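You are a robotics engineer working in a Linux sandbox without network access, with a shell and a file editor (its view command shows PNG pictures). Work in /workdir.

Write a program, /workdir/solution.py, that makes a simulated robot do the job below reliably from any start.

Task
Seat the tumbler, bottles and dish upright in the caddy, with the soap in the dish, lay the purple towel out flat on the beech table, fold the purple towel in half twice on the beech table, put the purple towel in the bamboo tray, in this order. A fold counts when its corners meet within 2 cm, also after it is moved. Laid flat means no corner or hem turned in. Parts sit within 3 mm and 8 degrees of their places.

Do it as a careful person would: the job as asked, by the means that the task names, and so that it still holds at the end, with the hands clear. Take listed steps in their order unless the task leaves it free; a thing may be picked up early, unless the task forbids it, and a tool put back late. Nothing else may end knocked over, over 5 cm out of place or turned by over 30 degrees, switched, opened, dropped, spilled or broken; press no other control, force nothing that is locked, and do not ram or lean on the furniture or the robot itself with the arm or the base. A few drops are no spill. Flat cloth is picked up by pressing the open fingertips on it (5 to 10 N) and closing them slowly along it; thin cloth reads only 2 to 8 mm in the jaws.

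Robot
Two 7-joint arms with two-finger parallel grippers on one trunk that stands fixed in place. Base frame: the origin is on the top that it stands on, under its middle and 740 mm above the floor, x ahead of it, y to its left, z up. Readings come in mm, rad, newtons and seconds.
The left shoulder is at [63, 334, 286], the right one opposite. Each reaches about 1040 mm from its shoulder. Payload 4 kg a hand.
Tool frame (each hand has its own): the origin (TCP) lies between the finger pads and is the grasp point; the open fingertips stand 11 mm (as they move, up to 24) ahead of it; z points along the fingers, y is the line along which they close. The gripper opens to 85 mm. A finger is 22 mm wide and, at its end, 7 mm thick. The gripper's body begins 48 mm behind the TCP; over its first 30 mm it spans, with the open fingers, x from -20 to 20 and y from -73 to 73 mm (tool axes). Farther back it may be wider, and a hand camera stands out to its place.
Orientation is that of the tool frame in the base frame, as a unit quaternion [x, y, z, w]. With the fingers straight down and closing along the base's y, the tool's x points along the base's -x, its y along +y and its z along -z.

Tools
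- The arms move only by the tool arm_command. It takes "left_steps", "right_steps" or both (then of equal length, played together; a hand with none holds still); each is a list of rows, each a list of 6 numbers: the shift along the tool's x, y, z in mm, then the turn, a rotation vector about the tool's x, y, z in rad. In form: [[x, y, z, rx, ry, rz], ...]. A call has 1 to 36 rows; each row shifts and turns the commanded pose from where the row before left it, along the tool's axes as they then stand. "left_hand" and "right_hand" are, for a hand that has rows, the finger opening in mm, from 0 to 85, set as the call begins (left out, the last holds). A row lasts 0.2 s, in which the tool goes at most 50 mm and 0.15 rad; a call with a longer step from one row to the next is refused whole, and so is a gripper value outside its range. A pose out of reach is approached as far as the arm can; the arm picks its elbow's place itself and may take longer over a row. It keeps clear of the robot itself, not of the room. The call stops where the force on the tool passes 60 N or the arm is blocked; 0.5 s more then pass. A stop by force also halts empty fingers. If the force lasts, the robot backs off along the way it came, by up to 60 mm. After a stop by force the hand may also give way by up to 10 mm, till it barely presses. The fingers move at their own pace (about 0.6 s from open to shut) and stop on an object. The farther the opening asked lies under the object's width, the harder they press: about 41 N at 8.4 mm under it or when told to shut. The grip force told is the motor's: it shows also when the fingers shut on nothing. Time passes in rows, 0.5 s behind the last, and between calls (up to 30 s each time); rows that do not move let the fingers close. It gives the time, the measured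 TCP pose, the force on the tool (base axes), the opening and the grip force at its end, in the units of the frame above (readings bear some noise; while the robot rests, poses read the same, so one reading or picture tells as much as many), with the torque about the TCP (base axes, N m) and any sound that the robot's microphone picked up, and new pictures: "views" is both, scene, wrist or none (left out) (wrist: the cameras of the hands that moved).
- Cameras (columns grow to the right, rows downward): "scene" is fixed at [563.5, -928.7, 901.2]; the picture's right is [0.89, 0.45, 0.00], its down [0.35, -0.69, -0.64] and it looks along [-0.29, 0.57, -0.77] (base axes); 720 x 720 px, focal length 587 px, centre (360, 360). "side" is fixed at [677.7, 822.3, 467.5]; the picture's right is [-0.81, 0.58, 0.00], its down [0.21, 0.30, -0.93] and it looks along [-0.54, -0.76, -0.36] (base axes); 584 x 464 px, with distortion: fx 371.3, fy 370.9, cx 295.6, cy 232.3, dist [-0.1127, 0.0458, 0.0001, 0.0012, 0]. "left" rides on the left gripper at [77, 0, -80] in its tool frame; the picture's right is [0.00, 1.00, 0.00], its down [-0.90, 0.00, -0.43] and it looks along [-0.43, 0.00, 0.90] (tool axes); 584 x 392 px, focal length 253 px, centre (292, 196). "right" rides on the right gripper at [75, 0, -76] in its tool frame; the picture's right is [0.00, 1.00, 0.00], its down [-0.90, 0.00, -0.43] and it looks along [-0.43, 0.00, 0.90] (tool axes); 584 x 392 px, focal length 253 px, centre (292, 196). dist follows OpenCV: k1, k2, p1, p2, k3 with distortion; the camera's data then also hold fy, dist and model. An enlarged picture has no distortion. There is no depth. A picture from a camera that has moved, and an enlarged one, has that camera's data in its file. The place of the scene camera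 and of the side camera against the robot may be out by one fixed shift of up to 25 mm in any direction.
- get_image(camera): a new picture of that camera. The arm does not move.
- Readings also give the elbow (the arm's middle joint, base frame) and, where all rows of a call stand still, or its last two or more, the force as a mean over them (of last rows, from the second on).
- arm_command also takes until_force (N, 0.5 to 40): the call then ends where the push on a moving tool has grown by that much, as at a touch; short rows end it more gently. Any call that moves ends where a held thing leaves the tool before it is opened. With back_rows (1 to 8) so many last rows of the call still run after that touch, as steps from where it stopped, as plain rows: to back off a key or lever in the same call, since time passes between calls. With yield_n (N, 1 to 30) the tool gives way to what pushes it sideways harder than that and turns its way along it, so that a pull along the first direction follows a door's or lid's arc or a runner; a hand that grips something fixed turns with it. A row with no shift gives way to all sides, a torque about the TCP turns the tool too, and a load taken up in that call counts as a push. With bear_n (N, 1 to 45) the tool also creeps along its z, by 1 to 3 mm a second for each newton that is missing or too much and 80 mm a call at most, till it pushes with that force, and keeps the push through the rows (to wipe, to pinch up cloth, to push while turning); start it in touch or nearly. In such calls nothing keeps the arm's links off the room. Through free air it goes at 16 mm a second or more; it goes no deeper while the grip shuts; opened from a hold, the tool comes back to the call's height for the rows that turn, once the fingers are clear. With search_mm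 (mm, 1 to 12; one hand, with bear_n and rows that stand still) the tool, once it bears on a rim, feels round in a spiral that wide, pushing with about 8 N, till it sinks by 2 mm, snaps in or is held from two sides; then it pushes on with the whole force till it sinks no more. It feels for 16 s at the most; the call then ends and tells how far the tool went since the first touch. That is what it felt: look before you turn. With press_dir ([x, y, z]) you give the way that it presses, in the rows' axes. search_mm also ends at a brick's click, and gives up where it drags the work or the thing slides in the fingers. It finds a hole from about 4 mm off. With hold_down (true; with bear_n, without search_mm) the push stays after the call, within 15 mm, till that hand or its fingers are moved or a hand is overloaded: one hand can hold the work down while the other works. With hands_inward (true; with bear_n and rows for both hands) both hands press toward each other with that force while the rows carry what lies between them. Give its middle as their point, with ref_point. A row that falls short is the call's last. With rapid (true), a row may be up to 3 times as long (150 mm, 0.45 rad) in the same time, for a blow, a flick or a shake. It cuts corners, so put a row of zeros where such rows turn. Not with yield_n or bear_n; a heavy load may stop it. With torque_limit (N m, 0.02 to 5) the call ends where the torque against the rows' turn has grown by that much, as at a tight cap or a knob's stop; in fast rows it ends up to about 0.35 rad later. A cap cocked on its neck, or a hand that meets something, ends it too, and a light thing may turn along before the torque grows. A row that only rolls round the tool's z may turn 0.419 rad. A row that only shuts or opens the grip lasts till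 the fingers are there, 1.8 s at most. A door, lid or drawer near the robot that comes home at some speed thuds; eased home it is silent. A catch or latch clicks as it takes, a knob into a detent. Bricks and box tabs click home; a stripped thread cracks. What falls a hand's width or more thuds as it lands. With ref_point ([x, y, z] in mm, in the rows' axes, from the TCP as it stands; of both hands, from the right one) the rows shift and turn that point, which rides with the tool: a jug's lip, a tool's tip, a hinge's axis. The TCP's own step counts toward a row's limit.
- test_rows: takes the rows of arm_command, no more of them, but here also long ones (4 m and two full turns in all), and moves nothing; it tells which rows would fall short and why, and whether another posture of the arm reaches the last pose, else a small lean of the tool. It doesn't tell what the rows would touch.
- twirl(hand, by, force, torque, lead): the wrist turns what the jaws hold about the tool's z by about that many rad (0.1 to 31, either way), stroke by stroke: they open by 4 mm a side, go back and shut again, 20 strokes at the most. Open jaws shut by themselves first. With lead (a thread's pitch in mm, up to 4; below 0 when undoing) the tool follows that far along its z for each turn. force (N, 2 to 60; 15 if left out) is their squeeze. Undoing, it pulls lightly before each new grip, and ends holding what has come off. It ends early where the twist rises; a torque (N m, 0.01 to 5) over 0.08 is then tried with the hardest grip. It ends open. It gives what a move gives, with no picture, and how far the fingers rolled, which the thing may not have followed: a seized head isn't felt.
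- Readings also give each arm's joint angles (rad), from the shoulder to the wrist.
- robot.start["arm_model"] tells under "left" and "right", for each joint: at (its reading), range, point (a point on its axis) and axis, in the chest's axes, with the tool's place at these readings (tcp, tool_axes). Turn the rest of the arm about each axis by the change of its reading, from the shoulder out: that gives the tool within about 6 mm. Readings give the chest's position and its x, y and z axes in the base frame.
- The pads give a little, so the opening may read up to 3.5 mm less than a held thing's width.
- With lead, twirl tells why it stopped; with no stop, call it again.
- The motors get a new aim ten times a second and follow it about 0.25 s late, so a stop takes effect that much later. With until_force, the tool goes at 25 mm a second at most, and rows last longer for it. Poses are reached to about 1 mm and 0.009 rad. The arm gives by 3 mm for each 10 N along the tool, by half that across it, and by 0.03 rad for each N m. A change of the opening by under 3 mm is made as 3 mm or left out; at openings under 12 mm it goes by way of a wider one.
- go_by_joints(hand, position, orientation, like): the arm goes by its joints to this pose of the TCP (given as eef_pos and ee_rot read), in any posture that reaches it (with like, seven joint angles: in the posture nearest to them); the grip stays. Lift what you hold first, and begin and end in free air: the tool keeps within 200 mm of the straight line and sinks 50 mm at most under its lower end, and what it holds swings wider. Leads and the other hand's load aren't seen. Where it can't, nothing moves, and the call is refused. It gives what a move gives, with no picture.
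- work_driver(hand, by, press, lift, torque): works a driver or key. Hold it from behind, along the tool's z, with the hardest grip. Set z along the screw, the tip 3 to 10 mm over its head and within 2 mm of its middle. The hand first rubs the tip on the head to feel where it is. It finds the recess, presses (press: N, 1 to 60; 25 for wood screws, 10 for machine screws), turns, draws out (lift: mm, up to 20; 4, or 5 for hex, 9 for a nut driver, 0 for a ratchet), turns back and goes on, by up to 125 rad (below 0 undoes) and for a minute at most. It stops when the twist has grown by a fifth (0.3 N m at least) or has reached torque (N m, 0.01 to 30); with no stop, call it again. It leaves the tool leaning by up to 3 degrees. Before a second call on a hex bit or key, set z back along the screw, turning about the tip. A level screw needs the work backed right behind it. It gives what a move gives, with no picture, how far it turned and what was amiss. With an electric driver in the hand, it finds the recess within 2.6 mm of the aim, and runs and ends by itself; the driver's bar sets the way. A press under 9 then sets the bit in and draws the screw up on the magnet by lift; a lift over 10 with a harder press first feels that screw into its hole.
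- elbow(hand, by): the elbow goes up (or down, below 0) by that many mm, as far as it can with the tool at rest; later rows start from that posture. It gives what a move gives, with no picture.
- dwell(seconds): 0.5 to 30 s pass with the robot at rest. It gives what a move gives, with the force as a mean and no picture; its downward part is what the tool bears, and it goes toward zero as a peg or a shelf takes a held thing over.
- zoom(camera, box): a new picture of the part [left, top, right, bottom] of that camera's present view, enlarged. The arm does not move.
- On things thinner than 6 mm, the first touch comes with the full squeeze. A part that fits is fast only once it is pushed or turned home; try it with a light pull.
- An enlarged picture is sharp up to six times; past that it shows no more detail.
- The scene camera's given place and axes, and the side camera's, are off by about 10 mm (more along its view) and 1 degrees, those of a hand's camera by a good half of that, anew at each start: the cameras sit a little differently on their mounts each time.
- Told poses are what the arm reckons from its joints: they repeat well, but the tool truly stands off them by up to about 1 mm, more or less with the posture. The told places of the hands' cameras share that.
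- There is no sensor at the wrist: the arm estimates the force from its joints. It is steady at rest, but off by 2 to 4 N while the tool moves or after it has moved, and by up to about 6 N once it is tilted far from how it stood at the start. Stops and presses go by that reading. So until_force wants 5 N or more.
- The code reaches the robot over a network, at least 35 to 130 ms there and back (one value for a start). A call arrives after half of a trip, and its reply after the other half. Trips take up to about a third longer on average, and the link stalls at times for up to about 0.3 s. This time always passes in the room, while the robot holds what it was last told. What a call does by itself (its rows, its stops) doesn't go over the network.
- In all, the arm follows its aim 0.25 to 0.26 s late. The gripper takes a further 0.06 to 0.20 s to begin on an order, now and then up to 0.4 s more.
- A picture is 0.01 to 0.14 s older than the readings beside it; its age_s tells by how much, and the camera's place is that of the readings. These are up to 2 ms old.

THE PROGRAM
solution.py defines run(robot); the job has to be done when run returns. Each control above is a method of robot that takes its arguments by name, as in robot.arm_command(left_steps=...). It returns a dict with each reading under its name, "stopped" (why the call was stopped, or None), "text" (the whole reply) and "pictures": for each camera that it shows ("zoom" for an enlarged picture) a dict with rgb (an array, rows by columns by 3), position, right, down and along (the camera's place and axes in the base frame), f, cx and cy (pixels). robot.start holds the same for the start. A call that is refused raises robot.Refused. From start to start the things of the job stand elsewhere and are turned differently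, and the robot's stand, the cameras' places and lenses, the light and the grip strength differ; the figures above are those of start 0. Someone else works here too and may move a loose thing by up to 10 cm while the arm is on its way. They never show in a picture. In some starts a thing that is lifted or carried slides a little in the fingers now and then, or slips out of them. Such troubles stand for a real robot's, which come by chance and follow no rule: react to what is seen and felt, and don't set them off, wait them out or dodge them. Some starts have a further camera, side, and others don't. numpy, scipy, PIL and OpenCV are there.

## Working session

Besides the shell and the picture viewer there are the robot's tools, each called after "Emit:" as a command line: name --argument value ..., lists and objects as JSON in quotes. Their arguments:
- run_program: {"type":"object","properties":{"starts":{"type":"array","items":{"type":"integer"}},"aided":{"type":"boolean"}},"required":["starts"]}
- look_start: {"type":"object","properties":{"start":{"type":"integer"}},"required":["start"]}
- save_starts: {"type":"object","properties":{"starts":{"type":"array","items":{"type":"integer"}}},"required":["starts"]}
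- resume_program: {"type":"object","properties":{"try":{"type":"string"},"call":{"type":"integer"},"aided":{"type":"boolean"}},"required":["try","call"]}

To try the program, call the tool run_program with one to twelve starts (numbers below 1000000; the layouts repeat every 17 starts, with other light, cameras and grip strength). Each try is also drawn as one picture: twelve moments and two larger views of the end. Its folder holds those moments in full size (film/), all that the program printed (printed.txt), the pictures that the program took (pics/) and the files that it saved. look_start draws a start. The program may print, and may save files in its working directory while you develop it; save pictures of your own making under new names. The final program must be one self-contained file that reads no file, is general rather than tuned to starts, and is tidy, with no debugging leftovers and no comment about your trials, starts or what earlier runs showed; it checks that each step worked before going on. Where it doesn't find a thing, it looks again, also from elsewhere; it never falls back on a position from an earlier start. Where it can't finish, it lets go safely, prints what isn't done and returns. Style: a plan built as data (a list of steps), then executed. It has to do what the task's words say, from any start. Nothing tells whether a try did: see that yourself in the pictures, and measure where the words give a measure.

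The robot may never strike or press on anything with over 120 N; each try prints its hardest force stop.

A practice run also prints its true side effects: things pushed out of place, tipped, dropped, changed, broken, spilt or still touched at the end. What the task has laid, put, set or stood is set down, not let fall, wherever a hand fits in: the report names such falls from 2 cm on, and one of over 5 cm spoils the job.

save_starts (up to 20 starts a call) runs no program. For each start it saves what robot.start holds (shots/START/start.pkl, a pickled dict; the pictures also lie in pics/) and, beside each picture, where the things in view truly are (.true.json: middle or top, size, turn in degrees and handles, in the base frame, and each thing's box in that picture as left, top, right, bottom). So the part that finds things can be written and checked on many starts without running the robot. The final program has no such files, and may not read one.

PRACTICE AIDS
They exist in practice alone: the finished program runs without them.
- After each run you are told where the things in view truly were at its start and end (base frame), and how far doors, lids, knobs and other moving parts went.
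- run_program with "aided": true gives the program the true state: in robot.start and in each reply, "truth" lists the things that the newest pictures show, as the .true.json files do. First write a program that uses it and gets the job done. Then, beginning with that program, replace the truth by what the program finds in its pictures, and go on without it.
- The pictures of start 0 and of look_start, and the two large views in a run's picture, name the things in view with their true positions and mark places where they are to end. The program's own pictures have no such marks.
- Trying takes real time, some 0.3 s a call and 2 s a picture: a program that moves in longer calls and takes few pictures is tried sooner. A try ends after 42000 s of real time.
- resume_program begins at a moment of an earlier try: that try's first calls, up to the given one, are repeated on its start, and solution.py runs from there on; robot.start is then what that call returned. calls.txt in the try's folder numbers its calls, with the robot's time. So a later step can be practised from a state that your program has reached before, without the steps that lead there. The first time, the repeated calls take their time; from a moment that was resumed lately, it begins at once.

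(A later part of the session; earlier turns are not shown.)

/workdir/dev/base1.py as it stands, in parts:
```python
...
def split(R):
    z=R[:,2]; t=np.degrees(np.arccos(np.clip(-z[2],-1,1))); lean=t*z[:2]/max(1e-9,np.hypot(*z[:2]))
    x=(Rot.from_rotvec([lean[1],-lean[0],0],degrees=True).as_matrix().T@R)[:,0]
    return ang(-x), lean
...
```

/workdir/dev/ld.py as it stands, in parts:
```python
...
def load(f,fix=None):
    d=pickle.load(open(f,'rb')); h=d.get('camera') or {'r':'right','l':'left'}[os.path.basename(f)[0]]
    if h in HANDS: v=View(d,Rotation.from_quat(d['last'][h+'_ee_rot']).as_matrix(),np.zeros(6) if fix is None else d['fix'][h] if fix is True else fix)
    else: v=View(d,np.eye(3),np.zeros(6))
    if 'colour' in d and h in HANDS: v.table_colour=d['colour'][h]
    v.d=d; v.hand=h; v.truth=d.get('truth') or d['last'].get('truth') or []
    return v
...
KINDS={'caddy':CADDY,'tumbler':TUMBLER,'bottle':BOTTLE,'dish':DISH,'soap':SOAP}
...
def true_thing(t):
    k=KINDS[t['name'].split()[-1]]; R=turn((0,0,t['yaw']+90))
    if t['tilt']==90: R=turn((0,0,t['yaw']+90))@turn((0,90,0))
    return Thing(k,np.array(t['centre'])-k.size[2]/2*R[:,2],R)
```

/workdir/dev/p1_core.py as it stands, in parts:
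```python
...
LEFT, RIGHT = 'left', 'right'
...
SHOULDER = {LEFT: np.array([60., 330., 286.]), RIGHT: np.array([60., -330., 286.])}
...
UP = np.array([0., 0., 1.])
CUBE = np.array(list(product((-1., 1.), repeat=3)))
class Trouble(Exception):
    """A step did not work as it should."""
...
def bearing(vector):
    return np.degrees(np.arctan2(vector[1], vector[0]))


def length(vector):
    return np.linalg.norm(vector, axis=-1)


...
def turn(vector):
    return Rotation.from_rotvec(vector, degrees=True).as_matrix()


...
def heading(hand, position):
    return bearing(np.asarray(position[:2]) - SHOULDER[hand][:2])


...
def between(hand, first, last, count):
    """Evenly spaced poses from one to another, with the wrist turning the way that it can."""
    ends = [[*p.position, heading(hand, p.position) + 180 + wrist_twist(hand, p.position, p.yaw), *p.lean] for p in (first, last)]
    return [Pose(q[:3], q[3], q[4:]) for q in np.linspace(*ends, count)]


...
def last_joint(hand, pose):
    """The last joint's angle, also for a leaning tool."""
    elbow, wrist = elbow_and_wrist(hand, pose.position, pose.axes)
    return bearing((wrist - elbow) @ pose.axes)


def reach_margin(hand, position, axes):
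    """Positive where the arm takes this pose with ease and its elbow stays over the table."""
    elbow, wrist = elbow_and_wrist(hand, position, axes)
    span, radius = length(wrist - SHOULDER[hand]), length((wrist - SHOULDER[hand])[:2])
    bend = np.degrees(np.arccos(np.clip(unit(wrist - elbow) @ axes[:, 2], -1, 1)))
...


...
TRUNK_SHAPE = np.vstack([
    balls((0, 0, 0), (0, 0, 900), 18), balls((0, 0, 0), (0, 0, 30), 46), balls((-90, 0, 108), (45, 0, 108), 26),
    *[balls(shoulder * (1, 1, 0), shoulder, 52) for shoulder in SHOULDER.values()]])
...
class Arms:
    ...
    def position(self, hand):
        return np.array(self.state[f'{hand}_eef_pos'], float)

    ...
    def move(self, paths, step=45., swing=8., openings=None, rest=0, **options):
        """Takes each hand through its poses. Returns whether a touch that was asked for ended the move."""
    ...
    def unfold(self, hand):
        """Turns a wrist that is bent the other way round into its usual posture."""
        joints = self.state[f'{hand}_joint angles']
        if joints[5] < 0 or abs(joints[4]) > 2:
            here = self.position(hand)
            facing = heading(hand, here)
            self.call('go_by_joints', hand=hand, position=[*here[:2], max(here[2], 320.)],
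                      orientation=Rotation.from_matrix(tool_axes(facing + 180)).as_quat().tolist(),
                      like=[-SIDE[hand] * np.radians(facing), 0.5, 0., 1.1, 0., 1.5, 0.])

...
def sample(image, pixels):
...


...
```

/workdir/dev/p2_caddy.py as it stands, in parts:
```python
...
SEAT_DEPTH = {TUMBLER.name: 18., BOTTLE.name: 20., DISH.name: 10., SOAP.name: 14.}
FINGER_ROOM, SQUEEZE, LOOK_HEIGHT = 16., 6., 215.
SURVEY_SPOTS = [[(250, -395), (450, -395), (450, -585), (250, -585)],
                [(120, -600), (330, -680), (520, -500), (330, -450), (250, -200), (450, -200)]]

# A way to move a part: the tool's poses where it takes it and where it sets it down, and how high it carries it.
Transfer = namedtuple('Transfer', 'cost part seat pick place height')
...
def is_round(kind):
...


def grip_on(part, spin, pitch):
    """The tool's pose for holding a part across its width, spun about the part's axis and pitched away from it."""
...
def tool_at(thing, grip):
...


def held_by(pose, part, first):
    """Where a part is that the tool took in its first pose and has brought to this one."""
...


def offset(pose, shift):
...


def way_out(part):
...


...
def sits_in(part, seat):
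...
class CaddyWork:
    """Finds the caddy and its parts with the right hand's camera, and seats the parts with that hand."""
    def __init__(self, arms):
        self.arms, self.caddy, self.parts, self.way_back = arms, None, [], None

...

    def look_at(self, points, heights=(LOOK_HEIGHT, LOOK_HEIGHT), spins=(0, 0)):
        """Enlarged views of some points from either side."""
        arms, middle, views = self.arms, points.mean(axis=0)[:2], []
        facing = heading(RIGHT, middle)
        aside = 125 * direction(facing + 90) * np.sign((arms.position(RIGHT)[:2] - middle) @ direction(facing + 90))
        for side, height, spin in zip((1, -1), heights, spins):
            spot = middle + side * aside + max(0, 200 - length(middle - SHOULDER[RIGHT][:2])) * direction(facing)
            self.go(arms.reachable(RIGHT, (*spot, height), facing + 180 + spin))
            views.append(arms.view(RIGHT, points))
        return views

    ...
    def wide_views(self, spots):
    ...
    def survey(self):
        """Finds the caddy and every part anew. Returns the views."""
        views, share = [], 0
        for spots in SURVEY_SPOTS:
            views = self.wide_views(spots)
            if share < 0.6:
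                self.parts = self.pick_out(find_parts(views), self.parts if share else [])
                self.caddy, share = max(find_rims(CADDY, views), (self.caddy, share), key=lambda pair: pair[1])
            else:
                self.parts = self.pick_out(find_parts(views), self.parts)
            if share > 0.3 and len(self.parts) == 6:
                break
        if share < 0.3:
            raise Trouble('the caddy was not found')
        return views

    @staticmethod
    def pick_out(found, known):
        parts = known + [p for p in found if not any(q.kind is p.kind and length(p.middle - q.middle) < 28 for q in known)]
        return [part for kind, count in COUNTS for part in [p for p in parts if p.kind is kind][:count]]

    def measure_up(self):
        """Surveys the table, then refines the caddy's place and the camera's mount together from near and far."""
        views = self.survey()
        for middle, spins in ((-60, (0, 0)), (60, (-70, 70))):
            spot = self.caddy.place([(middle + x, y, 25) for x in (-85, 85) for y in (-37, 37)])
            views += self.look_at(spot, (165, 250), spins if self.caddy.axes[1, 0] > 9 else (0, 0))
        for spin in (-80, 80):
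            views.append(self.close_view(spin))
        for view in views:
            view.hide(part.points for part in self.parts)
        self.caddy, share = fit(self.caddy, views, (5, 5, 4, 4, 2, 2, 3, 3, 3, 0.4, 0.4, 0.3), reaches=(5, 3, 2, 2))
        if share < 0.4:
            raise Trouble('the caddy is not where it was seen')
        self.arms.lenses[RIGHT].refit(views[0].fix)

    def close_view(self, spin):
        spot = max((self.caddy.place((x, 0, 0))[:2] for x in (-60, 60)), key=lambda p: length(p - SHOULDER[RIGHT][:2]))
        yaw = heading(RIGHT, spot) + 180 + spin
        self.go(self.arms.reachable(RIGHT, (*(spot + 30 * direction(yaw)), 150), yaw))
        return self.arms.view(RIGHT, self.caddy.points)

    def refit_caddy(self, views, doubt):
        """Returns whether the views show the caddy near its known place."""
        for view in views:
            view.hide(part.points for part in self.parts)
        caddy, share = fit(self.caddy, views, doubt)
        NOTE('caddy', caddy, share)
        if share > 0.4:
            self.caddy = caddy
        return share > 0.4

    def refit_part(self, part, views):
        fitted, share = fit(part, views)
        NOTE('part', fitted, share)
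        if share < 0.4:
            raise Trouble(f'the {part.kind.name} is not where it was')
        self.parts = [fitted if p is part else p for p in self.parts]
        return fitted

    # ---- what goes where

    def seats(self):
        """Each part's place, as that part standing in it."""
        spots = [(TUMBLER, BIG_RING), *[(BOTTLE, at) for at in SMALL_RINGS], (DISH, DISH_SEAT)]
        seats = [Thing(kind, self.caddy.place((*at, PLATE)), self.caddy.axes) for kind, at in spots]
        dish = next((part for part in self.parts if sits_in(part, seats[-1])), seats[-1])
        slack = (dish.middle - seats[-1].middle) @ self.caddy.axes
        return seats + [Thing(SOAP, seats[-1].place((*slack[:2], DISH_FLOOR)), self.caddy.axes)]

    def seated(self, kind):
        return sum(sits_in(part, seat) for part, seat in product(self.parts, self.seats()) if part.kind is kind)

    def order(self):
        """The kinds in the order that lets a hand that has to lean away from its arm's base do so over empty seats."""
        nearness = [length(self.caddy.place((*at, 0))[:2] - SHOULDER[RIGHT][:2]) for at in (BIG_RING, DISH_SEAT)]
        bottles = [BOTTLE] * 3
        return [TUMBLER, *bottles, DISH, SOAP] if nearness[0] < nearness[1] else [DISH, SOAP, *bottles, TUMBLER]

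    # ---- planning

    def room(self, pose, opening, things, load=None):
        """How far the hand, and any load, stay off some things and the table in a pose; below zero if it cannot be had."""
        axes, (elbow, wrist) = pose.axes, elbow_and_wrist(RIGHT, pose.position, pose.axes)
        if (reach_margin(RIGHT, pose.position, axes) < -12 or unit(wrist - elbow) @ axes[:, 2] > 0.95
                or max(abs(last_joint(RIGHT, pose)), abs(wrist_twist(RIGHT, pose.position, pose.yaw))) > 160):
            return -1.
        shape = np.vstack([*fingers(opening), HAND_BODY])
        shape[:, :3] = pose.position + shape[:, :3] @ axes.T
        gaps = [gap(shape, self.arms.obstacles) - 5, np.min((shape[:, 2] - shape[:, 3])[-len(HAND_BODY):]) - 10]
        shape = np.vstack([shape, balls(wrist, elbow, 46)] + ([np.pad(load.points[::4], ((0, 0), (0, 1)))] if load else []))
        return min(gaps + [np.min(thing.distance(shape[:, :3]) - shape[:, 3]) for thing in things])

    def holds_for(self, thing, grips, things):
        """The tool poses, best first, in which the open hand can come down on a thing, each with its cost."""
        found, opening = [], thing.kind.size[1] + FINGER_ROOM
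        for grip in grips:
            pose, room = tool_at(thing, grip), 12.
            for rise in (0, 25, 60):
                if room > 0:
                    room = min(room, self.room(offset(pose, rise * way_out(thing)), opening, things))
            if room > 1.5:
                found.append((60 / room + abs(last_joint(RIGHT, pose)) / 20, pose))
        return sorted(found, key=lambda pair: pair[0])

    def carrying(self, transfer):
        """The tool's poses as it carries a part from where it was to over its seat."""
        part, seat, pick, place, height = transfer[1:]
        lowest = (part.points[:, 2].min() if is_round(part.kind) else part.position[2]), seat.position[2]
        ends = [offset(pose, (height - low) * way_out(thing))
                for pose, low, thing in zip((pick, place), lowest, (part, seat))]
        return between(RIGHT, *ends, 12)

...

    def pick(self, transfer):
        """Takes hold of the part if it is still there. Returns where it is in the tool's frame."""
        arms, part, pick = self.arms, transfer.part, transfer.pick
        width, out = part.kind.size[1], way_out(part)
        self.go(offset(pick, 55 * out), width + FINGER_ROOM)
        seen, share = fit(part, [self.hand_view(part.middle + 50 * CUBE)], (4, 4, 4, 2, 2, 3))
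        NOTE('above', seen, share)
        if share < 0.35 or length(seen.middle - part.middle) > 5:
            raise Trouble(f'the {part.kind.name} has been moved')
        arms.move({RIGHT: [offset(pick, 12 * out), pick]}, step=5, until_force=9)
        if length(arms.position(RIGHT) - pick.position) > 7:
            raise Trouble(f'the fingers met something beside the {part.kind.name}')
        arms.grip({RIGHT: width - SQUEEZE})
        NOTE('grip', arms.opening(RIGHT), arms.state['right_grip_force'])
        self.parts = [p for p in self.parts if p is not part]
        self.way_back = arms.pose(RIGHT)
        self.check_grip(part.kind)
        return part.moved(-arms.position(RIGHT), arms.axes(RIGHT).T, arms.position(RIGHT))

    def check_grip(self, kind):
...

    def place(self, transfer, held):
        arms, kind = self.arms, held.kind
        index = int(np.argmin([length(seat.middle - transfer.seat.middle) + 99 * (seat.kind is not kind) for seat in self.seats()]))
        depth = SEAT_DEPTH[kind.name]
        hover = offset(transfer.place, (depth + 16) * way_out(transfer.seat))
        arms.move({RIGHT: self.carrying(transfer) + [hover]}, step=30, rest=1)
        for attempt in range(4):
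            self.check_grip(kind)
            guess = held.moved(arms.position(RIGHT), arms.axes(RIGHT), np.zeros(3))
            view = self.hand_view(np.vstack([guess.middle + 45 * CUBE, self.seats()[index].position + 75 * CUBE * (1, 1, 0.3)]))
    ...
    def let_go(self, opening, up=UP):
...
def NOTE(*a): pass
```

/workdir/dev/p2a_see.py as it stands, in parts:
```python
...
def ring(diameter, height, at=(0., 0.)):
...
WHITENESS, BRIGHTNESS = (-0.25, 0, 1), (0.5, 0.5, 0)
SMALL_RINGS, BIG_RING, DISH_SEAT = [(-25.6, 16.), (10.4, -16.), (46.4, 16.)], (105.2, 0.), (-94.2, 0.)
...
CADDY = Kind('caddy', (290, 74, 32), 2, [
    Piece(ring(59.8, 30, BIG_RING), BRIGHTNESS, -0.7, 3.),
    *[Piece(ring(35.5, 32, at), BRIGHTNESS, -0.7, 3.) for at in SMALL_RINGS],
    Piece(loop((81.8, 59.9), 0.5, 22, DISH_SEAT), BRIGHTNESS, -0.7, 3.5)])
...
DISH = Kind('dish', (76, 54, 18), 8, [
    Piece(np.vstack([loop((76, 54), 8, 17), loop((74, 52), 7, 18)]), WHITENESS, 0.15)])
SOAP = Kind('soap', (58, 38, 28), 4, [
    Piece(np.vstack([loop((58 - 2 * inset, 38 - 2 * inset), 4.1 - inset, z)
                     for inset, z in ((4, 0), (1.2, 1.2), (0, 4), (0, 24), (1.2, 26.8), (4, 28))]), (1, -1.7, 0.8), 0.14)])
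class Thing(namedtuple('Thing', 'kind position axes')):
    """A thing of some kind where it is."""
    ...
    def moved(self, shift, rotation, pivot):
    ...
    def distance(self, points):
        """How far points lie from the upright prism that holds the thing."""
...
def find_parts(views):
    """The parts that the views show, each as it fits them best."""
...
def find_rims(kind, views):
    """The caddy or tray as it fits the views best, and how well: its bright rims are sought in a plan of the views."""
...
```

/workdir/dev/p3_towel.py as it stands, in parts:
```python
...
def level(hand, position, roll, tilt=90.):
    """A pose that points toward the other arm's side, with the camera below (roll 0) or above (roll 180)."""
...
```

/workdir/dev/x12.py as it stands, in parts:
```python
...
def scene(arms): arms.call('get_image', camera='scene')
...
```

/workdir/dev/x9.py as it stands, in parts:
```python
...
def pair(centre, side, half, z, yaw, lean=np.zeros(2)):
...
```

View /workdir/start0/pics/000_scene.png

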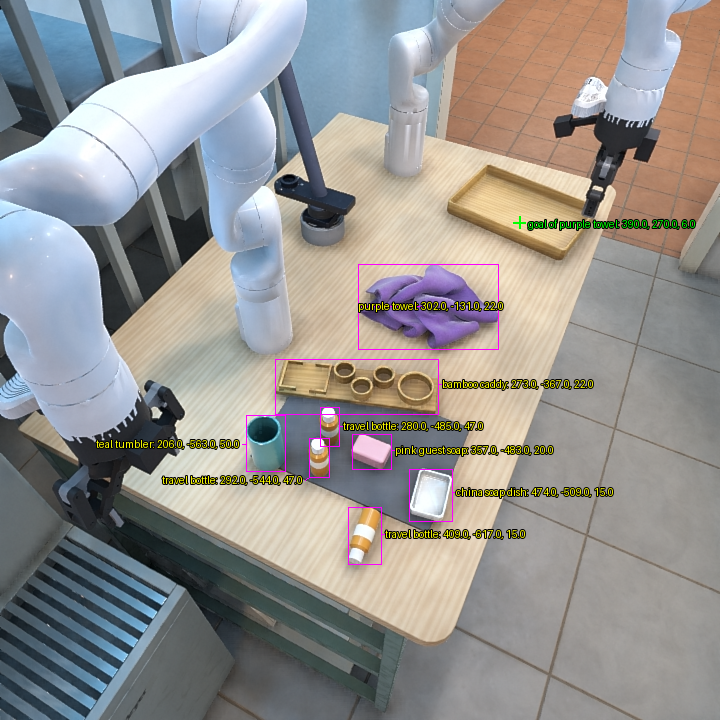

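```bash
cd /workdir && rm -rf /tmp/dry/*.pkl /tmp/dry/*.png && python - <<'EOF'
s=open('dev/p2_caddy.py').read()
def rep(a,b):
    global s
    assert s.count(a)==1,(s.count(a),a)
    s=s.replace(a,b)
rep("""        for middle, spins in ((-60, (0, 0)), (60, (-70, 70))):
            spot = self.caddy.place([(middle + x, y, 25) for x in (-85, 85) for y in (-37, 37)])
            views += self.look_at(spot, (165, 250), spins if self.caddy.axes[1, 0] > 9 else (0, 0))
""","""        for middle in (-60, 60):
            views += self.look_at(self.caddy.place((middle, 0, 25) + CUBE * (85, 37, 0)), (165, 250))
""")
rep("""    def look_at(self, points, heights=(LOOK_HEIGHT, LOOK_HEIGHT), spins=(0, 0)):""","""    def look_at(self, points, heights=(LOOK_HEIGHT, LOOK_HEIGHT)):""")
rep("""        for side, height, spin in zip((1, -1), heights, spins):""","""        for side, height in zip((1, -1), heights):""")
rep("facing + 180 + spin))\n            views.append","facing + 180))\n            views.append")
a=s.index("    def seated(self, kind):"); b=s.index("    # ---- planning")
s=s[:a]+'''    def loose(self):
        """The parts that are not in a seat, in the order that lets a hand lean over seats that are still empty."""
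        seats = self.seats()
        nearness = [length(self.caddy.place((*at, 0))[:2] - SHOULDER[RIGHT][:2]) for at in (BIG_RING, DISH_SEAT)]
        order = ['tumbler', 'bottle', 'dish', 'soap'] if nearness[0] < nearness[1] else ['dish', 'soap', 'bottle', 'tumbler']
        return sorted((part for part in self.parts if not any(sits_in(part, seat) for seat in seats)),
                      key=lambda p: (self.caddy.distance(p.position) > 6, order.index(p.kind.name), p.tilt < 50, -p.position[1]))

    def seated(self):
        return len(self.parts) - len(self.loose())

    def free_seats(self, part):
        if part.kind is SOAP and not any(sits_in(p, self.seats()[-2]) for p in self.parts):
            return []
        return [seat for seat in self.seats() if seat.kind is part.kind
                and not any(p is not part and p.kind is part.kind and seat.distance(p.middle) < 5 for p in self.parts)]

    def resting_places(self, part):
        """Where a lying part could be stood up or laid another way round: the most open spots that are level."""
        others = [p for p in self.parts if p is not part] + [self.caddy]
        spots = [np.array([x, y, 0.]) for x in range(300, 481, 45) for y in range(-680, -439, 40)]
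        for spot in sorted(spots, key=lambda s: -min(p.distance(s + 20 * UP) for p in others))[:8]:
            shades = np.median([sample(view.tinted(BRIGHTNESS), view.pixel(spot + ring(part.kind.size[1] + 30, 3)))
                                for view in self.views], axis=0)
            if np.ptp(shades) < 0.5:
                yield Thing(part.kind, spot, np.eye(3))
            for yaw in range(0, 360, 45):
                axes = turn((0, 0, yaw)) @ turn((0, 90, 0))
                yield Thing(part.kind, spot + part.kind.size[1] / 2 * UP - part.kind.size[2] / 2 * axes[:, 2], axes)

'''+s[b:]
a=s.index("    def carrying(self, transfer):"); b=s.index("    def pick(self, transfer):")
s=s[:a]+'''    @staticmethod
    def carrying(transfer):
        """The tool's poses as it carries a part from over where it was to over its seat."""
        ends = [offset(pose, (transfer.height - (thing.points if is_round(thing.kind) else thing.position)[..., 2].min()) * way_out(thing))
                for pose, thing in ((transfer.pick, transfer.part), (transfer.place, transfer.seat))]
        return between(RIGHT, *ends, 12)

    def plan(self, part, seats, others):
        """The best way to bring a part into one of the seats past the other parts, or None."""
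        transfers = []
        others = [p for p in others if not (p.kind is DISH and part.kind is SOAP and p.distance(part.middle) < 10)]

        def holds(thing, grips):
            beside = [p for p in others + [self.caddy] if p.distance(thing.position) > 6 or p.kind not in (CADDY, DISH)]
            return self.holds_for(thing, grips[::12] if thing.tilt > 50 else grips, beside)[:3]

        pitches = (0, 12, 22, 30, 38) if part.tilt < 50 else range(45, 91, 9)
        if all(seat.tilt > 50 for seat in seats):
            pitches = (90, 78, 102, 66, 114, 54, 126, 45, 135)
        for pitch in dict.fromkeys(size * sign for size in pitches for sign in (1, -1)):
            awkward = abs(abs(pitch) - pitches[0]) / 3
            if any(transfer.cost < 10 + awkward for transfer in transfers):
                break
            grips = [grip_on(part, spin, pitch) for spin in range(0, 360, 15 if is_round(part.kind) else 180)]
            picks = holds(part, grips)
            for seat in seats if picks else ():
                transfers += [Transfer(cost + more + awkward, part, seat, pick, place, None)
                              for (cost, pick), (more, place) in product(picks, holds(seat, grips))]
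        for transfer, height in product(sorted(transfers, key=lambda t: t.cost), (62, 90, 120, 170)):
            transfer = transfer._replace(height=height)
            if all(self.room(pose, part.kind.size[1], others + [self.caddy], held_by(pose, part, transfer.pick)) > 8
                   for pose in self.carrying(transfer)[1:-1]):
                return transfer
        return None

    def detour(self, part, seats, others):
        """A way to set a lying part down so that it can be seated from there, or at least stood up."""
        places = list(self.resting_places(part))
        for goals, place in product((seats, [p for p in places if p.tilt < 50][:2]), places):
            transfer = self.plan(part, [place], others)
            if transfer and self.plan(place, goals, others):
                return transfer
        return None

    # ---- moving a part

    def seat_next(self):
        """Puts the first loose part that the hand can get at into a seat."""
        for part in self.loose():
            if not self.free_seats(part):
                continue
            part = self.refit_part(part, self.look_at(part.middle + 55 * CUBE))
            seats, others = self.free_seats(part), [p for p in self.parts if p is not part]
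            if any(sits_in(part, seat) for seat in seats):
                return
            transfer = self.plan(part, seats, others)
            for _ in range(2):
                detour = not transfer and part.tilt > 50 and self.detour(part, seats, others)
                if detour:
                    NOTE('detour', detour)
                    part = self.set_down(detour, self.pick(detour))
                    transfer = self.plan(part, seats, others)
            NOTE('plan', transfer)
            if transfer:
                return self.insert(transfer, self.pick(transfer))
        raise Trouble('no further part can be found and reached')

'''+s[b:]
rep("    def place(self, transfer, held):\n",'''    def set_down(self, transfer, held):
        """Sets the held part down on the table. Returns it as it then lies."""
        arms, kind = self.arms, held.kind
        arms.move({RIGHT: self.carrying(transfer) + [offset(transfer.place, 25 * UP)]}, step=30, rest=1)
        self.check_grip(kind)
        arms.move({RIGHT: [offset(transfer.place, rise * UP) for rise in (23, -5)]}, step=2, until_force=6)
        self.parts.append(transfer.seat._replace(position=transfer.seat.position + arms.position(RIGHT) - transfer.place.position))
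        self.let_go(kind.size[1] + FINGER_ROOM)
        return self.refit_part(self.parts[-1], self.look_at(transfer.seat.middle + 70 * CUBE))

    def insert(self, transfer, held):
        """Lines the held part up with its seat by sight, and lowers it in."""
''')
rep("""        self.arms, self.caddy, self.parts, self.way_back = arms, None, [], None""","""        self.arms, self.caddy, self.parts, self.views, self.way_back = arms, None, [], [], None""")
rep('''        """Finds the caddy and every part anew. Returns the views."""
        views, share = [], 0
        for spots in SURVEY_SPOTS:
            views = self.wide_views(spots)
            if share < 0.6:
                self.parts = self.pick_out(find_parts(views), self.parts if share else [])
                self.caddy, share = max(find_rims(CADDY, views), (self.caddy, share), key=lambda pair: pair[1])
            else:
                self.parts = self.pick_out(find_parts(views), self.parts)
            if share > 0.3 and len(self.parts) == 6:
                break
        if share < 0.3:
            raise Trouble('the caddy was not found')
        return views
''','''        """Finds the caddy and every part anew."""
        self.parts, share = [], 0
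        for spots in SURVEY_SPOTS:
            self.views = self.wide_views(spots)
            self.parts = self.pick_out(find_parts(self.views), self.parts)
            self.caddy, share = max(find_rims(CADDY, self.views), (self.caddy, share), key=lambda pair: pair[1])
            NOTE('survey', self.caddy, share, *self.parts)
            if share > 0.3 and len(self.parts) == 6:
                break
        if share < 0.3:
            raise Trouble('the caddy was not found')
''')
rep("        views = self.survey()\n","        self.survey()\n        views = list(self.views)\n")
open('dev/p2_caddy.py','w').write(s)
EOF
cat > /tmp/t1.py <<'EOF'
exec(open('/workdir/dev/ld.py').read())
import time,json
class A: obstacles=TRUNK_SHAPE
class V:
    def tinted(s,t): return np.zeros((5,5))
    def pixel(s,p): return p[...,:2]*0
for k in range(17):
    T=[t for t in json.load(open(glob.glob(f'/workdir/shots/{k}/pics/*scene.true.json')[0]))['things'] if t['name'].split()[-1] in KINDS]
    th=[true_thing(t) for t in T]; w=CaddyWork(A()); w.caddy=th[0]; w.parts=th[1:]; w.views=[V()]
    for i,p in enumerate(w.parts):
        if p.tilt>50:   # cap direction: either
            if len(sys.argv)>1: R=turn((0,0,180))@p.axes; w.parts[i]=Thing(p.kind,p.middle-41*R[:,2],R)
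    out=[]; t0=time.time()
    def d(tr): return f"{tr.part.kind.name[:3]}{'L'*int(tr.part.tilt>50)}{'L'*int(tr.seat.tilt>50)} c{tr.cost:.0f} l{length(tr.pick.lean):.0f}/{length(tr.place.lean):.0f}"
    while w.loose():
        tr=None
        for p in w.loose():
            seats=w.free_seats(p)
            if not seats: continue
            others=[q for q in w.parts if q is not p]
            tr=w.plan(p,seats,others)
            for _ in range(2):
                dt=not tr and p.tilt>50 and w.detour(p,seats,others)
                if dt: out.append('*'+d(dt)); p=dt.seat; w.parts=others+[p]; tr=w.plan(p,seats,others)
            if tr: break
            out.append('skip')
        if not tr: out.append('NONE'); break
        out.append(d(tr)); w.parts=others+[tr.seat]
    print(k,'|'.join(out),round(time.time()-t0,1))
EOF
(python /tmp/t1.py > /tmp/a.txt 2>&1 &  python /tmp/t1.py f > /tmp/b.txt 2>&1; wait); cat /tmp/a.txt; echo; grep L /tmp/b.txt
```

```text
0 dis c22 l30/30|soa c21 l30/30|botL c18 l45/45|bot c12 l0/0|bot c14 l12/12|tum c11 l0/0 1.6
1 dis c18 l22/22|skip|botL c17 l45/45|skip|bot c10 l0/0|skip|bot c13 l0/0|skip|tum c10 l0/0|skip|NONE 1.5
2 tum c14 l12/12|bot c10 l0/0|bot c11 l0/0|bot c11 l0/0|dis c12 l0/0|soa c26 l38/38 1.1
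3 tum c14 l12/12|*botL c21 l36/54|bot c10 l0/0|bot c11 l0/0|bot c15 l12/12|dis c15 l0/0|soa c13 l0/0 1.4
4 tum c10 l0/0|bot c10 l0/0|bot c10 l0/0|bot c14 l0/0|dis c13 l0/0|soa c11 l0/0 0.7
5 tum c18 l22/22|bot c10 l0/0|bot c14 l12/12|bot c16 l12/12|dis c14 l0/0|soa c13 l0/0 1.6
6 tum c10 l0/0|botL c21 l36/54|bot c10 l0/0|bot c13 l0/0|dis c13 l0/0|soa c11 l0/0 0.8
7 tum c15 l12/12|botL c18 l45/45|bot c10 l0/0|bot c12 l0/0|dis c13 l0/0|soa c19 l0/0 1.3
8 tum c14 l12/12|botL c21 l36/54|bot c10 l0/0|bot c16 l12/12|dis c13 l0/0|soa c11 l0/0 1.5
9 tum c14 l12/12|botL c22 l36/54|*botLL c21 l12/12|botL c21 l36/54|bot c12 l0/0|dis c15 l0/0|soa c20 l12/12 1.7
10 dis c20 l22/22|soa c19 l22/22|*botLL c19 l12/12|botL c18 l45/45|bot c10 l0/0|bot c13 l0/0|tum c14 l12/12 2.1
11 dis c18 l22/22|skip|*botLL c27 l24/24|botL c21 l36/54|skip|*botL c26 l27/63|bot c10 l0/0|skip|bot c12 l0/0|skip|tum c11 l0/0|skip|NONE 2.5
12 tum c14 l12/12|skip|bot c10 l0/0|*botLL c22 l24/24|botL c18 l45/45|bot c10 l0/0|dis c12 l0/0|soa c15 l12/12 7.2
13 tum c10 l0/0|botL c18 l45/45|bot c10 l0/0|bot c12 l0/0|dis c13 l0/0|soa c11 l0/0 0.9
14 dis c20 l22/22|soa c20 l22/22|bot c14 l12/12|bot c11 l0/0|bot c15 l12/12|tum c10 l0/0 0.7
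15 tum c14 l12/12|skip|bot c11 l0/0|*botL c24 l27/63|bot c10 l0/0|bot c13 l0/0|dis c13 l0/0|soa c11 l0/0 7.0
16 dis c17 l12/12|soa c16 l12/12|bot c10 l0/0|bot c10 l0/0|bot c14 l0/0|tum c10 l0/0 0.6

0 dis c22 l30/30|soa c21 l30/30|botL c23 l27/63|bot c12 l0/0|bot c14 l12/12|tum c11 l0/0 1.5
1 dis c18 l22/22|skip|botL c17 l45/45|skip|bot c10 l0/0|skip|bot c13 l0/0|skip|tum c10 l0/0|skip|NONE 0.9
3 tum c14 l12/12|*botLL c26 l0/0|botL c18 l45/45|bot c10 l0/0|bot c12 l0/0|dis c15 l0/0|soa c13 l0/0 2.2
6 tum c10 l0/0|botL c22 l36/54|bot c10 l0/0|bot c13 l0/0|dis c13 l0/0|soa c11 l0/0 0.6
7 tum c15 l12/12|botL c17 l45/45|bot c10 l0/0|bot c12 l0/0|dis c13 l0/0|soa c19 l0/0 0.9
8 tum c14 l12/12|botL c20 l36/54|bot c10 l0/0|bot c16 l12/12|dis c13 l0/0|soa c11 l0/0 0.8
9 tum c14 l12/12|botL c17 l45/45|botL c24 l27/63|bot c12 l0/0|dis c15 l0/0|soa c20 l12/12 0.8
10 dis c20 l22/22|soa c19 l22/22|*botL c21 l36/54|bot c10 l0/0|bot c11 l0/0|bot c15 l12/12|tum c14 l12/12 1.2
11 dis c18 l22/22|skip|*botL c22 l36/54|bot c10 l0/0|skip|*botL c21 l36/54|bot c10 l0/0|skip|bot c12 l0/0|skip|tum c11 l0/0|skip|NONE 2.2
12 tum c14 l12/12|skip|bot c10 l0/0|*botL c23 l27/63|bot c10 l0/0|bot c13 l0/0|dis c12 l0/0|soa c15 l12/12 8.7
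13 tum c10 l0/0|botL c21 l36/54|bot c10 l0/0|bot c12 l0/0|dis c13 l0/0|soa c11 l0/0 0.8
15 tum c14 l12/12|skip|bot c11 l0/0|*botLL c21 l24/24|botL c18 l45/45|bot c13 l0/0|dis c13 l0/0|soa c11 l0/0 7.2
```

```bash
cd /workdir && cat > /tmp/t2.py <<'EOF'
exec(open('/workdir/dev/ld.py').read())
import json
class A: obstacles=TRUNK_SHAPE
for k in (1,11,2):
    T=[t for t in json.load(open(glob.glob(f'/workdir/shots/{k}/pics/*scene.true.json')[0]))['things'] if t['name'].split()[-1] in KINDS]
    th=[true_thing(t) for t in T]; w=CaddyWork(A()); w.caddy=th[0]; w.parts=th[1:]
    soap=[p for p in w.parts if p.kind is SOAP][0]; seat=w.seats()[-1]
    print(k,soap.position,bearing(soap.axes[:,0]),'seat',seat.position,bearing(seat.axes[:,0]))
    for pitch in (0,12,-12,22,-22,30,-30,38,-38):
        g=[grip_on(soap,s,pitch) for s in (0,180)]
        print(pitch,[ (round(reach_margin(RIGHT,p.position,p.axes)),round(last_joint(RIGHT,p))) for t in (soap,seat) for p in [tool_at(t,x) for x in g]])
EOF
python /tmp/t2.py
```

```text
1 [ 379. -491.    6.] 180.0 seat [ 180.2 -373.6   22. ] -9.999999999999998
0 [(98, 27), (98, -153), (-113, 10), (-113, -170)]
12 [(39, 81), (160, -163), (-54, -178), (-167, -166)]
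-12 [(160, 17), (39, -99), (-167, 14), (-54, 2)]
22 [(-8, 168), (162, -166), (-6, -178), (-199, -167)]
-22 [(162, 14), (-8, -12), (-199, 13), (-6, 2)]
30 [(-41, -174), (129, -168), (31, -179), (-202, -95)]
-30 [(129, 12), (-41, 6), (-202, 85), (31, 1)]
38 [(-67, -161), (98, -169), (67, -179), (-239, -32)]
-38 [(98, 11), (-67, 19), (-239, 148), (67, 1)]
11 [ 392. -485.    6.] -177.00000000000003 seat [ 224.3 -320.2   22. ] -23.000000000000004
0 [(107, 28), (107, -152), (-81, 154), (-81, -26)]
12 [(48, 77), (168, -162), (-24, 171), (-133, 159)]
-12 [(168, 18), (48, -103), (-133, -21), (-24, -9)]
22 [(2, 163), (159, -165), (23, 174), (-166, 131)]
-22 [(159, 15), (2, -17), (-166, -49), (23, -6)]
30 [(-30, -177), (126, -167), (60, 175), (-178, 107)]
-30 [(126, 13), (-30, 3), (-178, -73), (60, -5)]
38 [(-56, -164), (95, -168), (95, 176), (-170, 78)]
-38 [(95, 12), (-56, 16), (-170, -102), (95, -4)]
2 [ 402. -464.    6.] 175.0 seat [ 477.8 -386.2   22. ] 175.0
0 [(108, 16), (108, -164), (165, 3), (165, -177)]
12 [(43, 59), (173, -169), (96, 6), (169, -178)]
-12 [(173, 11), (43, -121), (169, 2), (96, -174)]
22 [(-10, 172), (154, -171), (39, 170), (124, -178)]
-22 [(154, 9), (-10, -8), (124, 2), (39, -10)]
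30 [(-50, -175), (120, -172), (-6, 179), (88, -179)]
-30 [(120, 8), (-50, 5), (88, 1), (-6, -1)]
38 [(-84, -165), (88, -173), (-47, -179), (52, -179)]
-38 [(88, 7), (-84, 15), (52, 1), (-47, 1)]
```

```bash
cd /workdir && python - <<'EOF'
s=open('dev/p2_caddy.py').read()
def rep(a,b):
    global s
    assert s.count(a)==1,(s.count(a),a)
    s=s.replace(a,b)
a=s.index("    def resting_places(self, part):"); b=s.index("    # ---- planning")
s=s[:a]+'''    def resting_places(self, part):
        """Where a part could be stood, or a lying one laid another way round: the most open spots that are level."""
        others, size = [p for p in self.parts if p is not part] + [self.caddy], part.kind.size
        spots = [np.array([x, y, 0.]) for x in range(300, 481, 45) for y in range(-680, -439, 40)]
        for spot in sorted(spots, key=lambda s: -min(p.distance(s + 20 * UP) for p in others))[:6]:
            shades = np.median([sample(view.tinted(BRIGHTNESS), view.pixel(spot + ring(size[0] + 30, 3)))
                                for view in self.views], axis=0)
            if np.ptp(shades) < 0.5:
                yield Thing(part.kind, spot, turn((0, 0, heading(RIGHT, spot))))
            for yaw in range(0, 360, 45) if part.tilt > 50 else ():
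                axes = turn((0, 0, yaw)) @ turn((0, 90, 0))
                yield Thing(part.kind, spot + size[1] / 2 * UP - size[2] / 2 * axes[:, 2], axes)

'''+s[b:]
rep('''        """A way to set a lying part down so that it can be seated from there, or at least stood up."""
        places = list(self.resting_places(part))
        for goals, place in product((seats, [p for p in places if p.tilt < 50][:2]), places):
            transfer = self.plan(part, [place], others)
            if transfer and self.plan(place, goals, others):
                return transfer
''','''        """A way to set a part down so that it can be seated from there, or at least stood up."""
        places = list(self.resting_places(part))
        for goals, place in product((seats, [p for p in places if p.tilt < 50 < part.tilt][:1]), places):
            transfer = goals and self.plan(part, [place], others)
            if transfer and self.plan(place, goals, others):
                return transfer
''')
rep("detour = not transfer and part.tilt > 50 and self.detour(part, seats, others)","detour = not transfer and self.detour(part, seats, others)")
open('dev/p2_caddy.py','w').write(s)
EOF
sed -i 's/dt=not tr and p.tilt>50 and/dt=not tr and/' /tmp/t1.py
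(python /tmp/t1.py > /tmp/a.txt 2>&1 &  python /tmp/t1.py f > /tmp/b.txt 2>&1; wait); grep -E 'skip|\*' /tmp/a.txt; echo; grep -E 'skip|\*' /tmp/b.txt; python - <<'EOF'
import json,glob
for k in (1,11,12,15):
    T=json.load(open(glob.glob(f'/workdir/shots/{k}/pics/*scene.true.json')[0]))['things']
    print(k,[(t['name'].split()[-1][:3],[round(c) for c in t['centre']],t['yaw'],t['tilt']) for t in T if 'tilt' in t][:7])
EOF
```

```text
1 dis c18 l22/22|skip|botL c17 l45/45|skip|bot c10 l0/0|skip|bot c13 l0/0|skip|tum c10 l0/0|skip|NONE 3.2
3 tum c14 l12/12|*botL c21 l36/54|bot c10 l0/0|bot c11 l0/0|bot c15 l12/12|dis c15 l0/0|soa c13 l0/0 1.9
9 tum c14 l12/12|botL c22 l36/54|*botLL c21 l12/12|botL c21 l36/54|bot c12 l0/0|dis c15 l0/0|soa c20 l12/12 1.8
10 dis c20 l22/22|soa c19 l22/22|*botLL c19 l12/12|botL c18 l45/45|bot c10 l0/0|bot c13 l0/0|tum c14 l12/12 2.0
11 dis c18 l22/22|*soa c12 l0/0|soa c18 l22/22|*botLL c27 l24/24|botL c21 l36/54|*botL c26 l27/63|bot c10 l0/0|bot c12 l0/0|tum c11 l0/0 2.1
12 tum c14 l12/12|skip|bot c10 l0/0|*botLL c22 l24/24|botL c18 l45/45|bot c10 l0/0|dis c12 l0/0|soa c15 l12/12 7.6
15 tum c14 l12/12|skip|bot c11 l0/0|*botL c24 l27/63|bot c10 l0/0|bot c13 l0/0|dis c13 l0/0|soa c11 l0/0 7.7

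1 dis c18 l22/22|skip|botL c17 l45/45|skip|bot c10 l0/0|skip|bot c13 l0/0|skip|tum c10 l0/0|skip|NONE 2.4
3 tum c14 l12/12|*botLL c26 l0/0|botL c18 l45/45|bot c10 l0/0|bot c12 l0/0|dis c15 l0/0|soa c13 l0/0 1.7
10 dis c20 l22/22|soa c19 l22/22|*botL c21 l36/54|bot c10 l0/0|bot c11 l0/0|bot c15 l12/12|tum c14 l12/12 1.9
11 dis c18 l22/22|*soa c12 l0/0|soa c18 l22/22|*botL c22 l36/54|bot c10 l0/0|*botL c21 l36/54|bot c10 l0/0|bot c12 l0/0|tum c11 l0/0 2.5
12 tum c14 l12/12|skip|bot c10 l0/0|*botL c23 l27/63|bot c10 l0/0|bot c13 l0/0|dis c12 l0/0|soa c15 l12/12 7.2
15 tum c14 l12/12|skip|bot c11 l0/0|*botLL c21 l24/24|botL c18 l45/45|bot c13 l0/0|dis c13 l0/0|soa c11 l0/0 7.0
1 [('cad', [273, -390, 22], -100.0, 0), ('tum', [225, -599, 47], 7.0, 8), ('bot', [302, -490, 47], 90.0, 0), ('bot', [388, -548, 47], 101.0, 0), ('bot', [498, -631, 15], -6.0, 90), ('dis', [471, -516, 15], 90.0, 0), ('soa', [379, -491, 20], 90.0, 0)]
11 [('cad', [311, -357, 22], -113.0, 3), ('tum', [192, -599, 47], 109.0, 7), ('bot', [449, -536, 47], 56.0, 0), ('bot', [155, -495, 15], 89.0, 90), ('bot', [302, -631, 15], 5.0, 90), ('dis', [532, -539, 15], -138.0, 7), ('soa', [392, -485, 20], 93.0, 0)]
12 [('cad', [350, -380, 22], 87.0, 0), ('tum', [196, -555, 48], 6.0, 13), ('bot', [264, -472, 47], 180.0, 0), ('bot', [161, -485, 15], 92.0, 90), ('bot', [327, -528, 47], 143.0, 0), ('dis', [528, -493, 15], 34.0, 8), ('soa', [391, -486, 20], 93.0, 0)]
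15 [('cad', [369, -411, 22], 86.0, 0), ('tum', [183, -573, 48], -44.0, 11), ('bot', [152, -488, 15], -92.0, 90), ('bot', [267, -480, 47], 178.0, 0), ('bot', [381, -561, 47], 86.0, 0), ('dis', [296, -581, 14], -86.0, 10), ('soa', [455, -572, 20], 62.0, 0)]
```

```bash
cd /workdir && python - <<'EOF'
s=open('dev/p2_caddy.py').read()
def rep(a,b):
    global s
    assert s.count(a)==1,(s.count(a),a)
    s=s.replace(a,b)
a=s.index("    def holds_for(self, thing, grips, things):"); b=s.index("    @staticmethod\n    def carrying")
s=s[:a]+'''    def holds(self, part, pitch, thing, others):
        """The best tool poses, each with its cost, in which the open hand holds a part that rests as `thing` does."""
        beside = [p for p in others + [self.caddy] if p.kind not in (CADDY, DISH) or p.distance(thing.position) > 6]
        found = []
        for spin in range(0, 360, 15 if is_round(part.kind) and thing.tilt < 50 else 180):
            pose, room = tool_at(thing, grip_on(part, spin, pitch)), 12.
            for rise in (0, 25, 60):
                if room > 0:
                    room = min(room, self.room(offset(pose, rise * way_out(thing)), part.kind.size[1] + FINGER_ROOM, beside))
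            if room > 1.5:
                found.append((60 / room + abs(last_joint(RIGHT, pose)) / 20, pose))
        return sorted(found, key=lambda pair: pair[0])[:3]

'''+s[b:]
a=s.index("        transfers = []\n        others = [p for p in others if not (p.kind is DISH"); b=s.index("        for transfer, height in product(sorted")
s=s[:a]+'''        transfers = []
        pitches = PITCHES[part.tilt > 50, all(seat.tilt > 50 for seat in seats)]
        for pitch in dict.fromkeys(size * sign for size in pitches for sign in (1, -1)):
            awkward = abs(abs(pitch) - pitches[0]) / 3
            if any(transfer.cost < 10 + awkward for transfer in transfers):
                break
            picks = self.holds(part, pitch, part, others)
            for seat in seats if picks else ():
                transfers += [Transfer(cost + more + awkward, part, seat, pick, place, None)
                              for (cost, pick), (more, place) in product(picks, self.holds(part, pitch, seat, others))]
'''+s[b:]
rep('''        """The best way to bring a part into one of the seats past the other parts, or None."""
''','''        """The best way to bring a part into one of the seats past the other parts, or None."""
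        if not seats:
            return None
''')
rep("transfer = goals and self.plan(part, [place], others)","transfer = self.plan(part, [place], others) if goals else None")
rep("FINGER_ROOM, SQUEEZE, LOOK_HEIGHT = 16., 6., 215.\n",'''FINGER_ROOM, SQUEEZE, LOOK_HEIGHT = 16., 6., 215.
# Angles between the tool and a part's axis, the best first, by whether the part lies before and after it is moved.
PITCHES = {(False, False): (0, 12, 22, 30, 38), (True, False): (45, 54, 63, 72), (True, True): (90, 78, 102, 66, 114, 54, 126, 45, 135)}
''')
a=s.index("    # ---- moving a part"); b=s.index("    def pick(self, transfer):")
s=s[:a]+'''    def next_move(self, part, first):
        """How to move a part on, so that the first in the order can be seated: a transfer and what carries it out."""
        seats, others = self.free_seats(part), [p for p in self.parts if p is not part]
        if part is not first:
            standing = first._replace(axes=np.eye(3))
            seats = [seat for seat in seats if any(self.holds(standing, pitch, goal, others + [seat])
                                                   for goal in self.free_seats(first) for pitch in (0, 22, -22, 30, -30))]
        transfer = self.plan(part, seats, others)
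        if transfer:
            return transfer, self.insert
        if seats:
            return self.detour(part, seats, others), self.set_down
        return self.plan(part, [p for p in self.resting_places(part) if (p.tilt > 50) == (part.tilt > 50)], others), self.set_down

    # ---- moving a part

    def seat_next(self):
        """Seats the next part; if the hand cannot get at that one, it moves it or a neighbour first."""
        count = self.seated()
        for _ in range(5):
            waiting = [part for part in self.loose() if self.free_seats(part)]
            if not waiting:
                raise Trouble('no loose part was found')
            first = waiting[0]
            for known in sorted(self.loose(), key=lambda p: length(p.middle - waiting[0].middle)):
                part = self.refit_part(known, self.look_at(known.middle + 55 * CUBE))
                first = part if known is first else first
                if self.seated() > count:
                    return
                transfer, finish = self.next_move(part, first)
                NOTE('plan', transfer)
                if transfer:
                    finish(transfer, self.pick(transfer))
                    break
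            else:
                raise Trouble(f'the hand finds no way to move the {first.kind.name}')
            if self.seated() > count:
                return

'''+s[b:]
rep('''        """Sets the held part down on the table. Returns it as it then lies."""''','''        """Sets the held part down on the table."""''')
rep("        return self.refit_part(self.parts[-1], self.look_at(transfer.seat.middle + 70 * CUBE))\n","")
open('dev/p2_caddy.py','w').write(s)
t=open('/tmp/t1.py').read()
a=t.index("    while w.loose():"); b=t.index("    print(k")
t=t[:a]+'''    while w.loose() and len(out)<20:
        first=[p for p in w.loose() if w.free_seats(p)][0]
        for p in sorted(w.loose(),key=lambda p:length(p.middle-first.middle)):
            tr,fin=w.next_move(p,first)
            if tr: break
            out.append('skip')
        if not tr: out.append('NONE'); break
        out.append('*'*(fin==w.set_down)+d(tr)); w.parts=[q for q in w.parts if q is not p]+[tr.seat]
'''+t[b:]
open('/tmp/t1.py','w').write(t)
EOF
(python /tmp/t1.py > /tmp/a.txt 2>&1 &  python /tmp/t1.py f > /tmp/b.txt 2>&1; wait); grep -E 'skip|\*|rror' /tmp/a.txt; echo; grep -E 'skip|\*|rror' /tmp/b.txt; wc -l /tmp/a.txt
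```

```text
1 dis c18 l22/22|skip|bot c14 l12/12|soa c29 l22/22|botL c17 l45/45|bot c13 l0/0|tum c10 l0/0 1.7
3 tum c14 l12/12|*botL c21 l36/54|bot c10 l0/0|bot c12 l0/0|bot c15 l12/12|dis c15 l0/0|soa c13 l0/0 2.2
9 tum c14 l12/12|botL c22 l36/54|*botLL c21 l12/12|botL c21 l36/54|bot c12 l0/0|dis c15 l0/0|soa c20 l12/12 2.2
10 dis c20 l22/22|soa c19 l22/22|*botLL c19 l12/12|botL c18 l45/45|bot c10 l0/0|bot c13 l0/0|tum c14 l12/12 2.2
11 dis c18 l22/22|*soa c12 l0/0|soa c18 l22/22|*botLL c27 l24/24|*botL c26 l27/63|botL c21 l36/54|bot c10 l0/0|bot c12 l0/0|tum c11 l0/0 2.8
12 tum c14 l12/12|skip|bot c10 l0/0|*botLL c22 l24/24|botL c18 l45/45|bot c10 l0/0|dis c12 l0/0|soa c15 l12/12 4.0
15 tum c14 l12/12|skip|bot c11 l0/0|*botL c24 l27/63|bot c10 l0/0|bot c13 l0/0|dis c13 l0/0|soa c11 l0/0 3.6

1 dis c18 l22/22|skip|bot c14 l12/12|soa c29 l22/22|botL c17 l45/45|bot c13 l0/0|tum c10 l0/0 1.4
3 tum c14 l12/12|*botLL c26 l0/0|botL c18 l45/45|bot c10 l0/0|bot c12 l0/0|dis c15 l0/0|soa c13 l0/0 1.7
10 dis c20 l22/22|soa c19 l22/22|*botL c21 l36/54|bot c10 l0/0|bot c11 l0/0|bot c15 l12/12|tum c14 l12/12 2.0
11 dis c18 l22/22|*soa c12 l0/0|soa c18 l22/22|*botL c22 l36/54|*botL c21 l36/54|bot c10 l0/0|bot c10 l0/0|bot c12 l0/0|tum c11 l0/0 2.6
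12 tum c14 l12/12|skip|bot c10 l0/0|*botL c23 l27/63|bot c10 l0/0|bot c13 l0/0|dis c12 l0/0|soa c15 l12/12 3.1
15 tum c14 l12/12|skip|bot c11 l0/0|*botLL c21 l24/24|botL c18 l45/45|bot c13 l0/0|dis c13 l0/0|soa c11 l0/0 3.2
17 /tmp/a.txt
```

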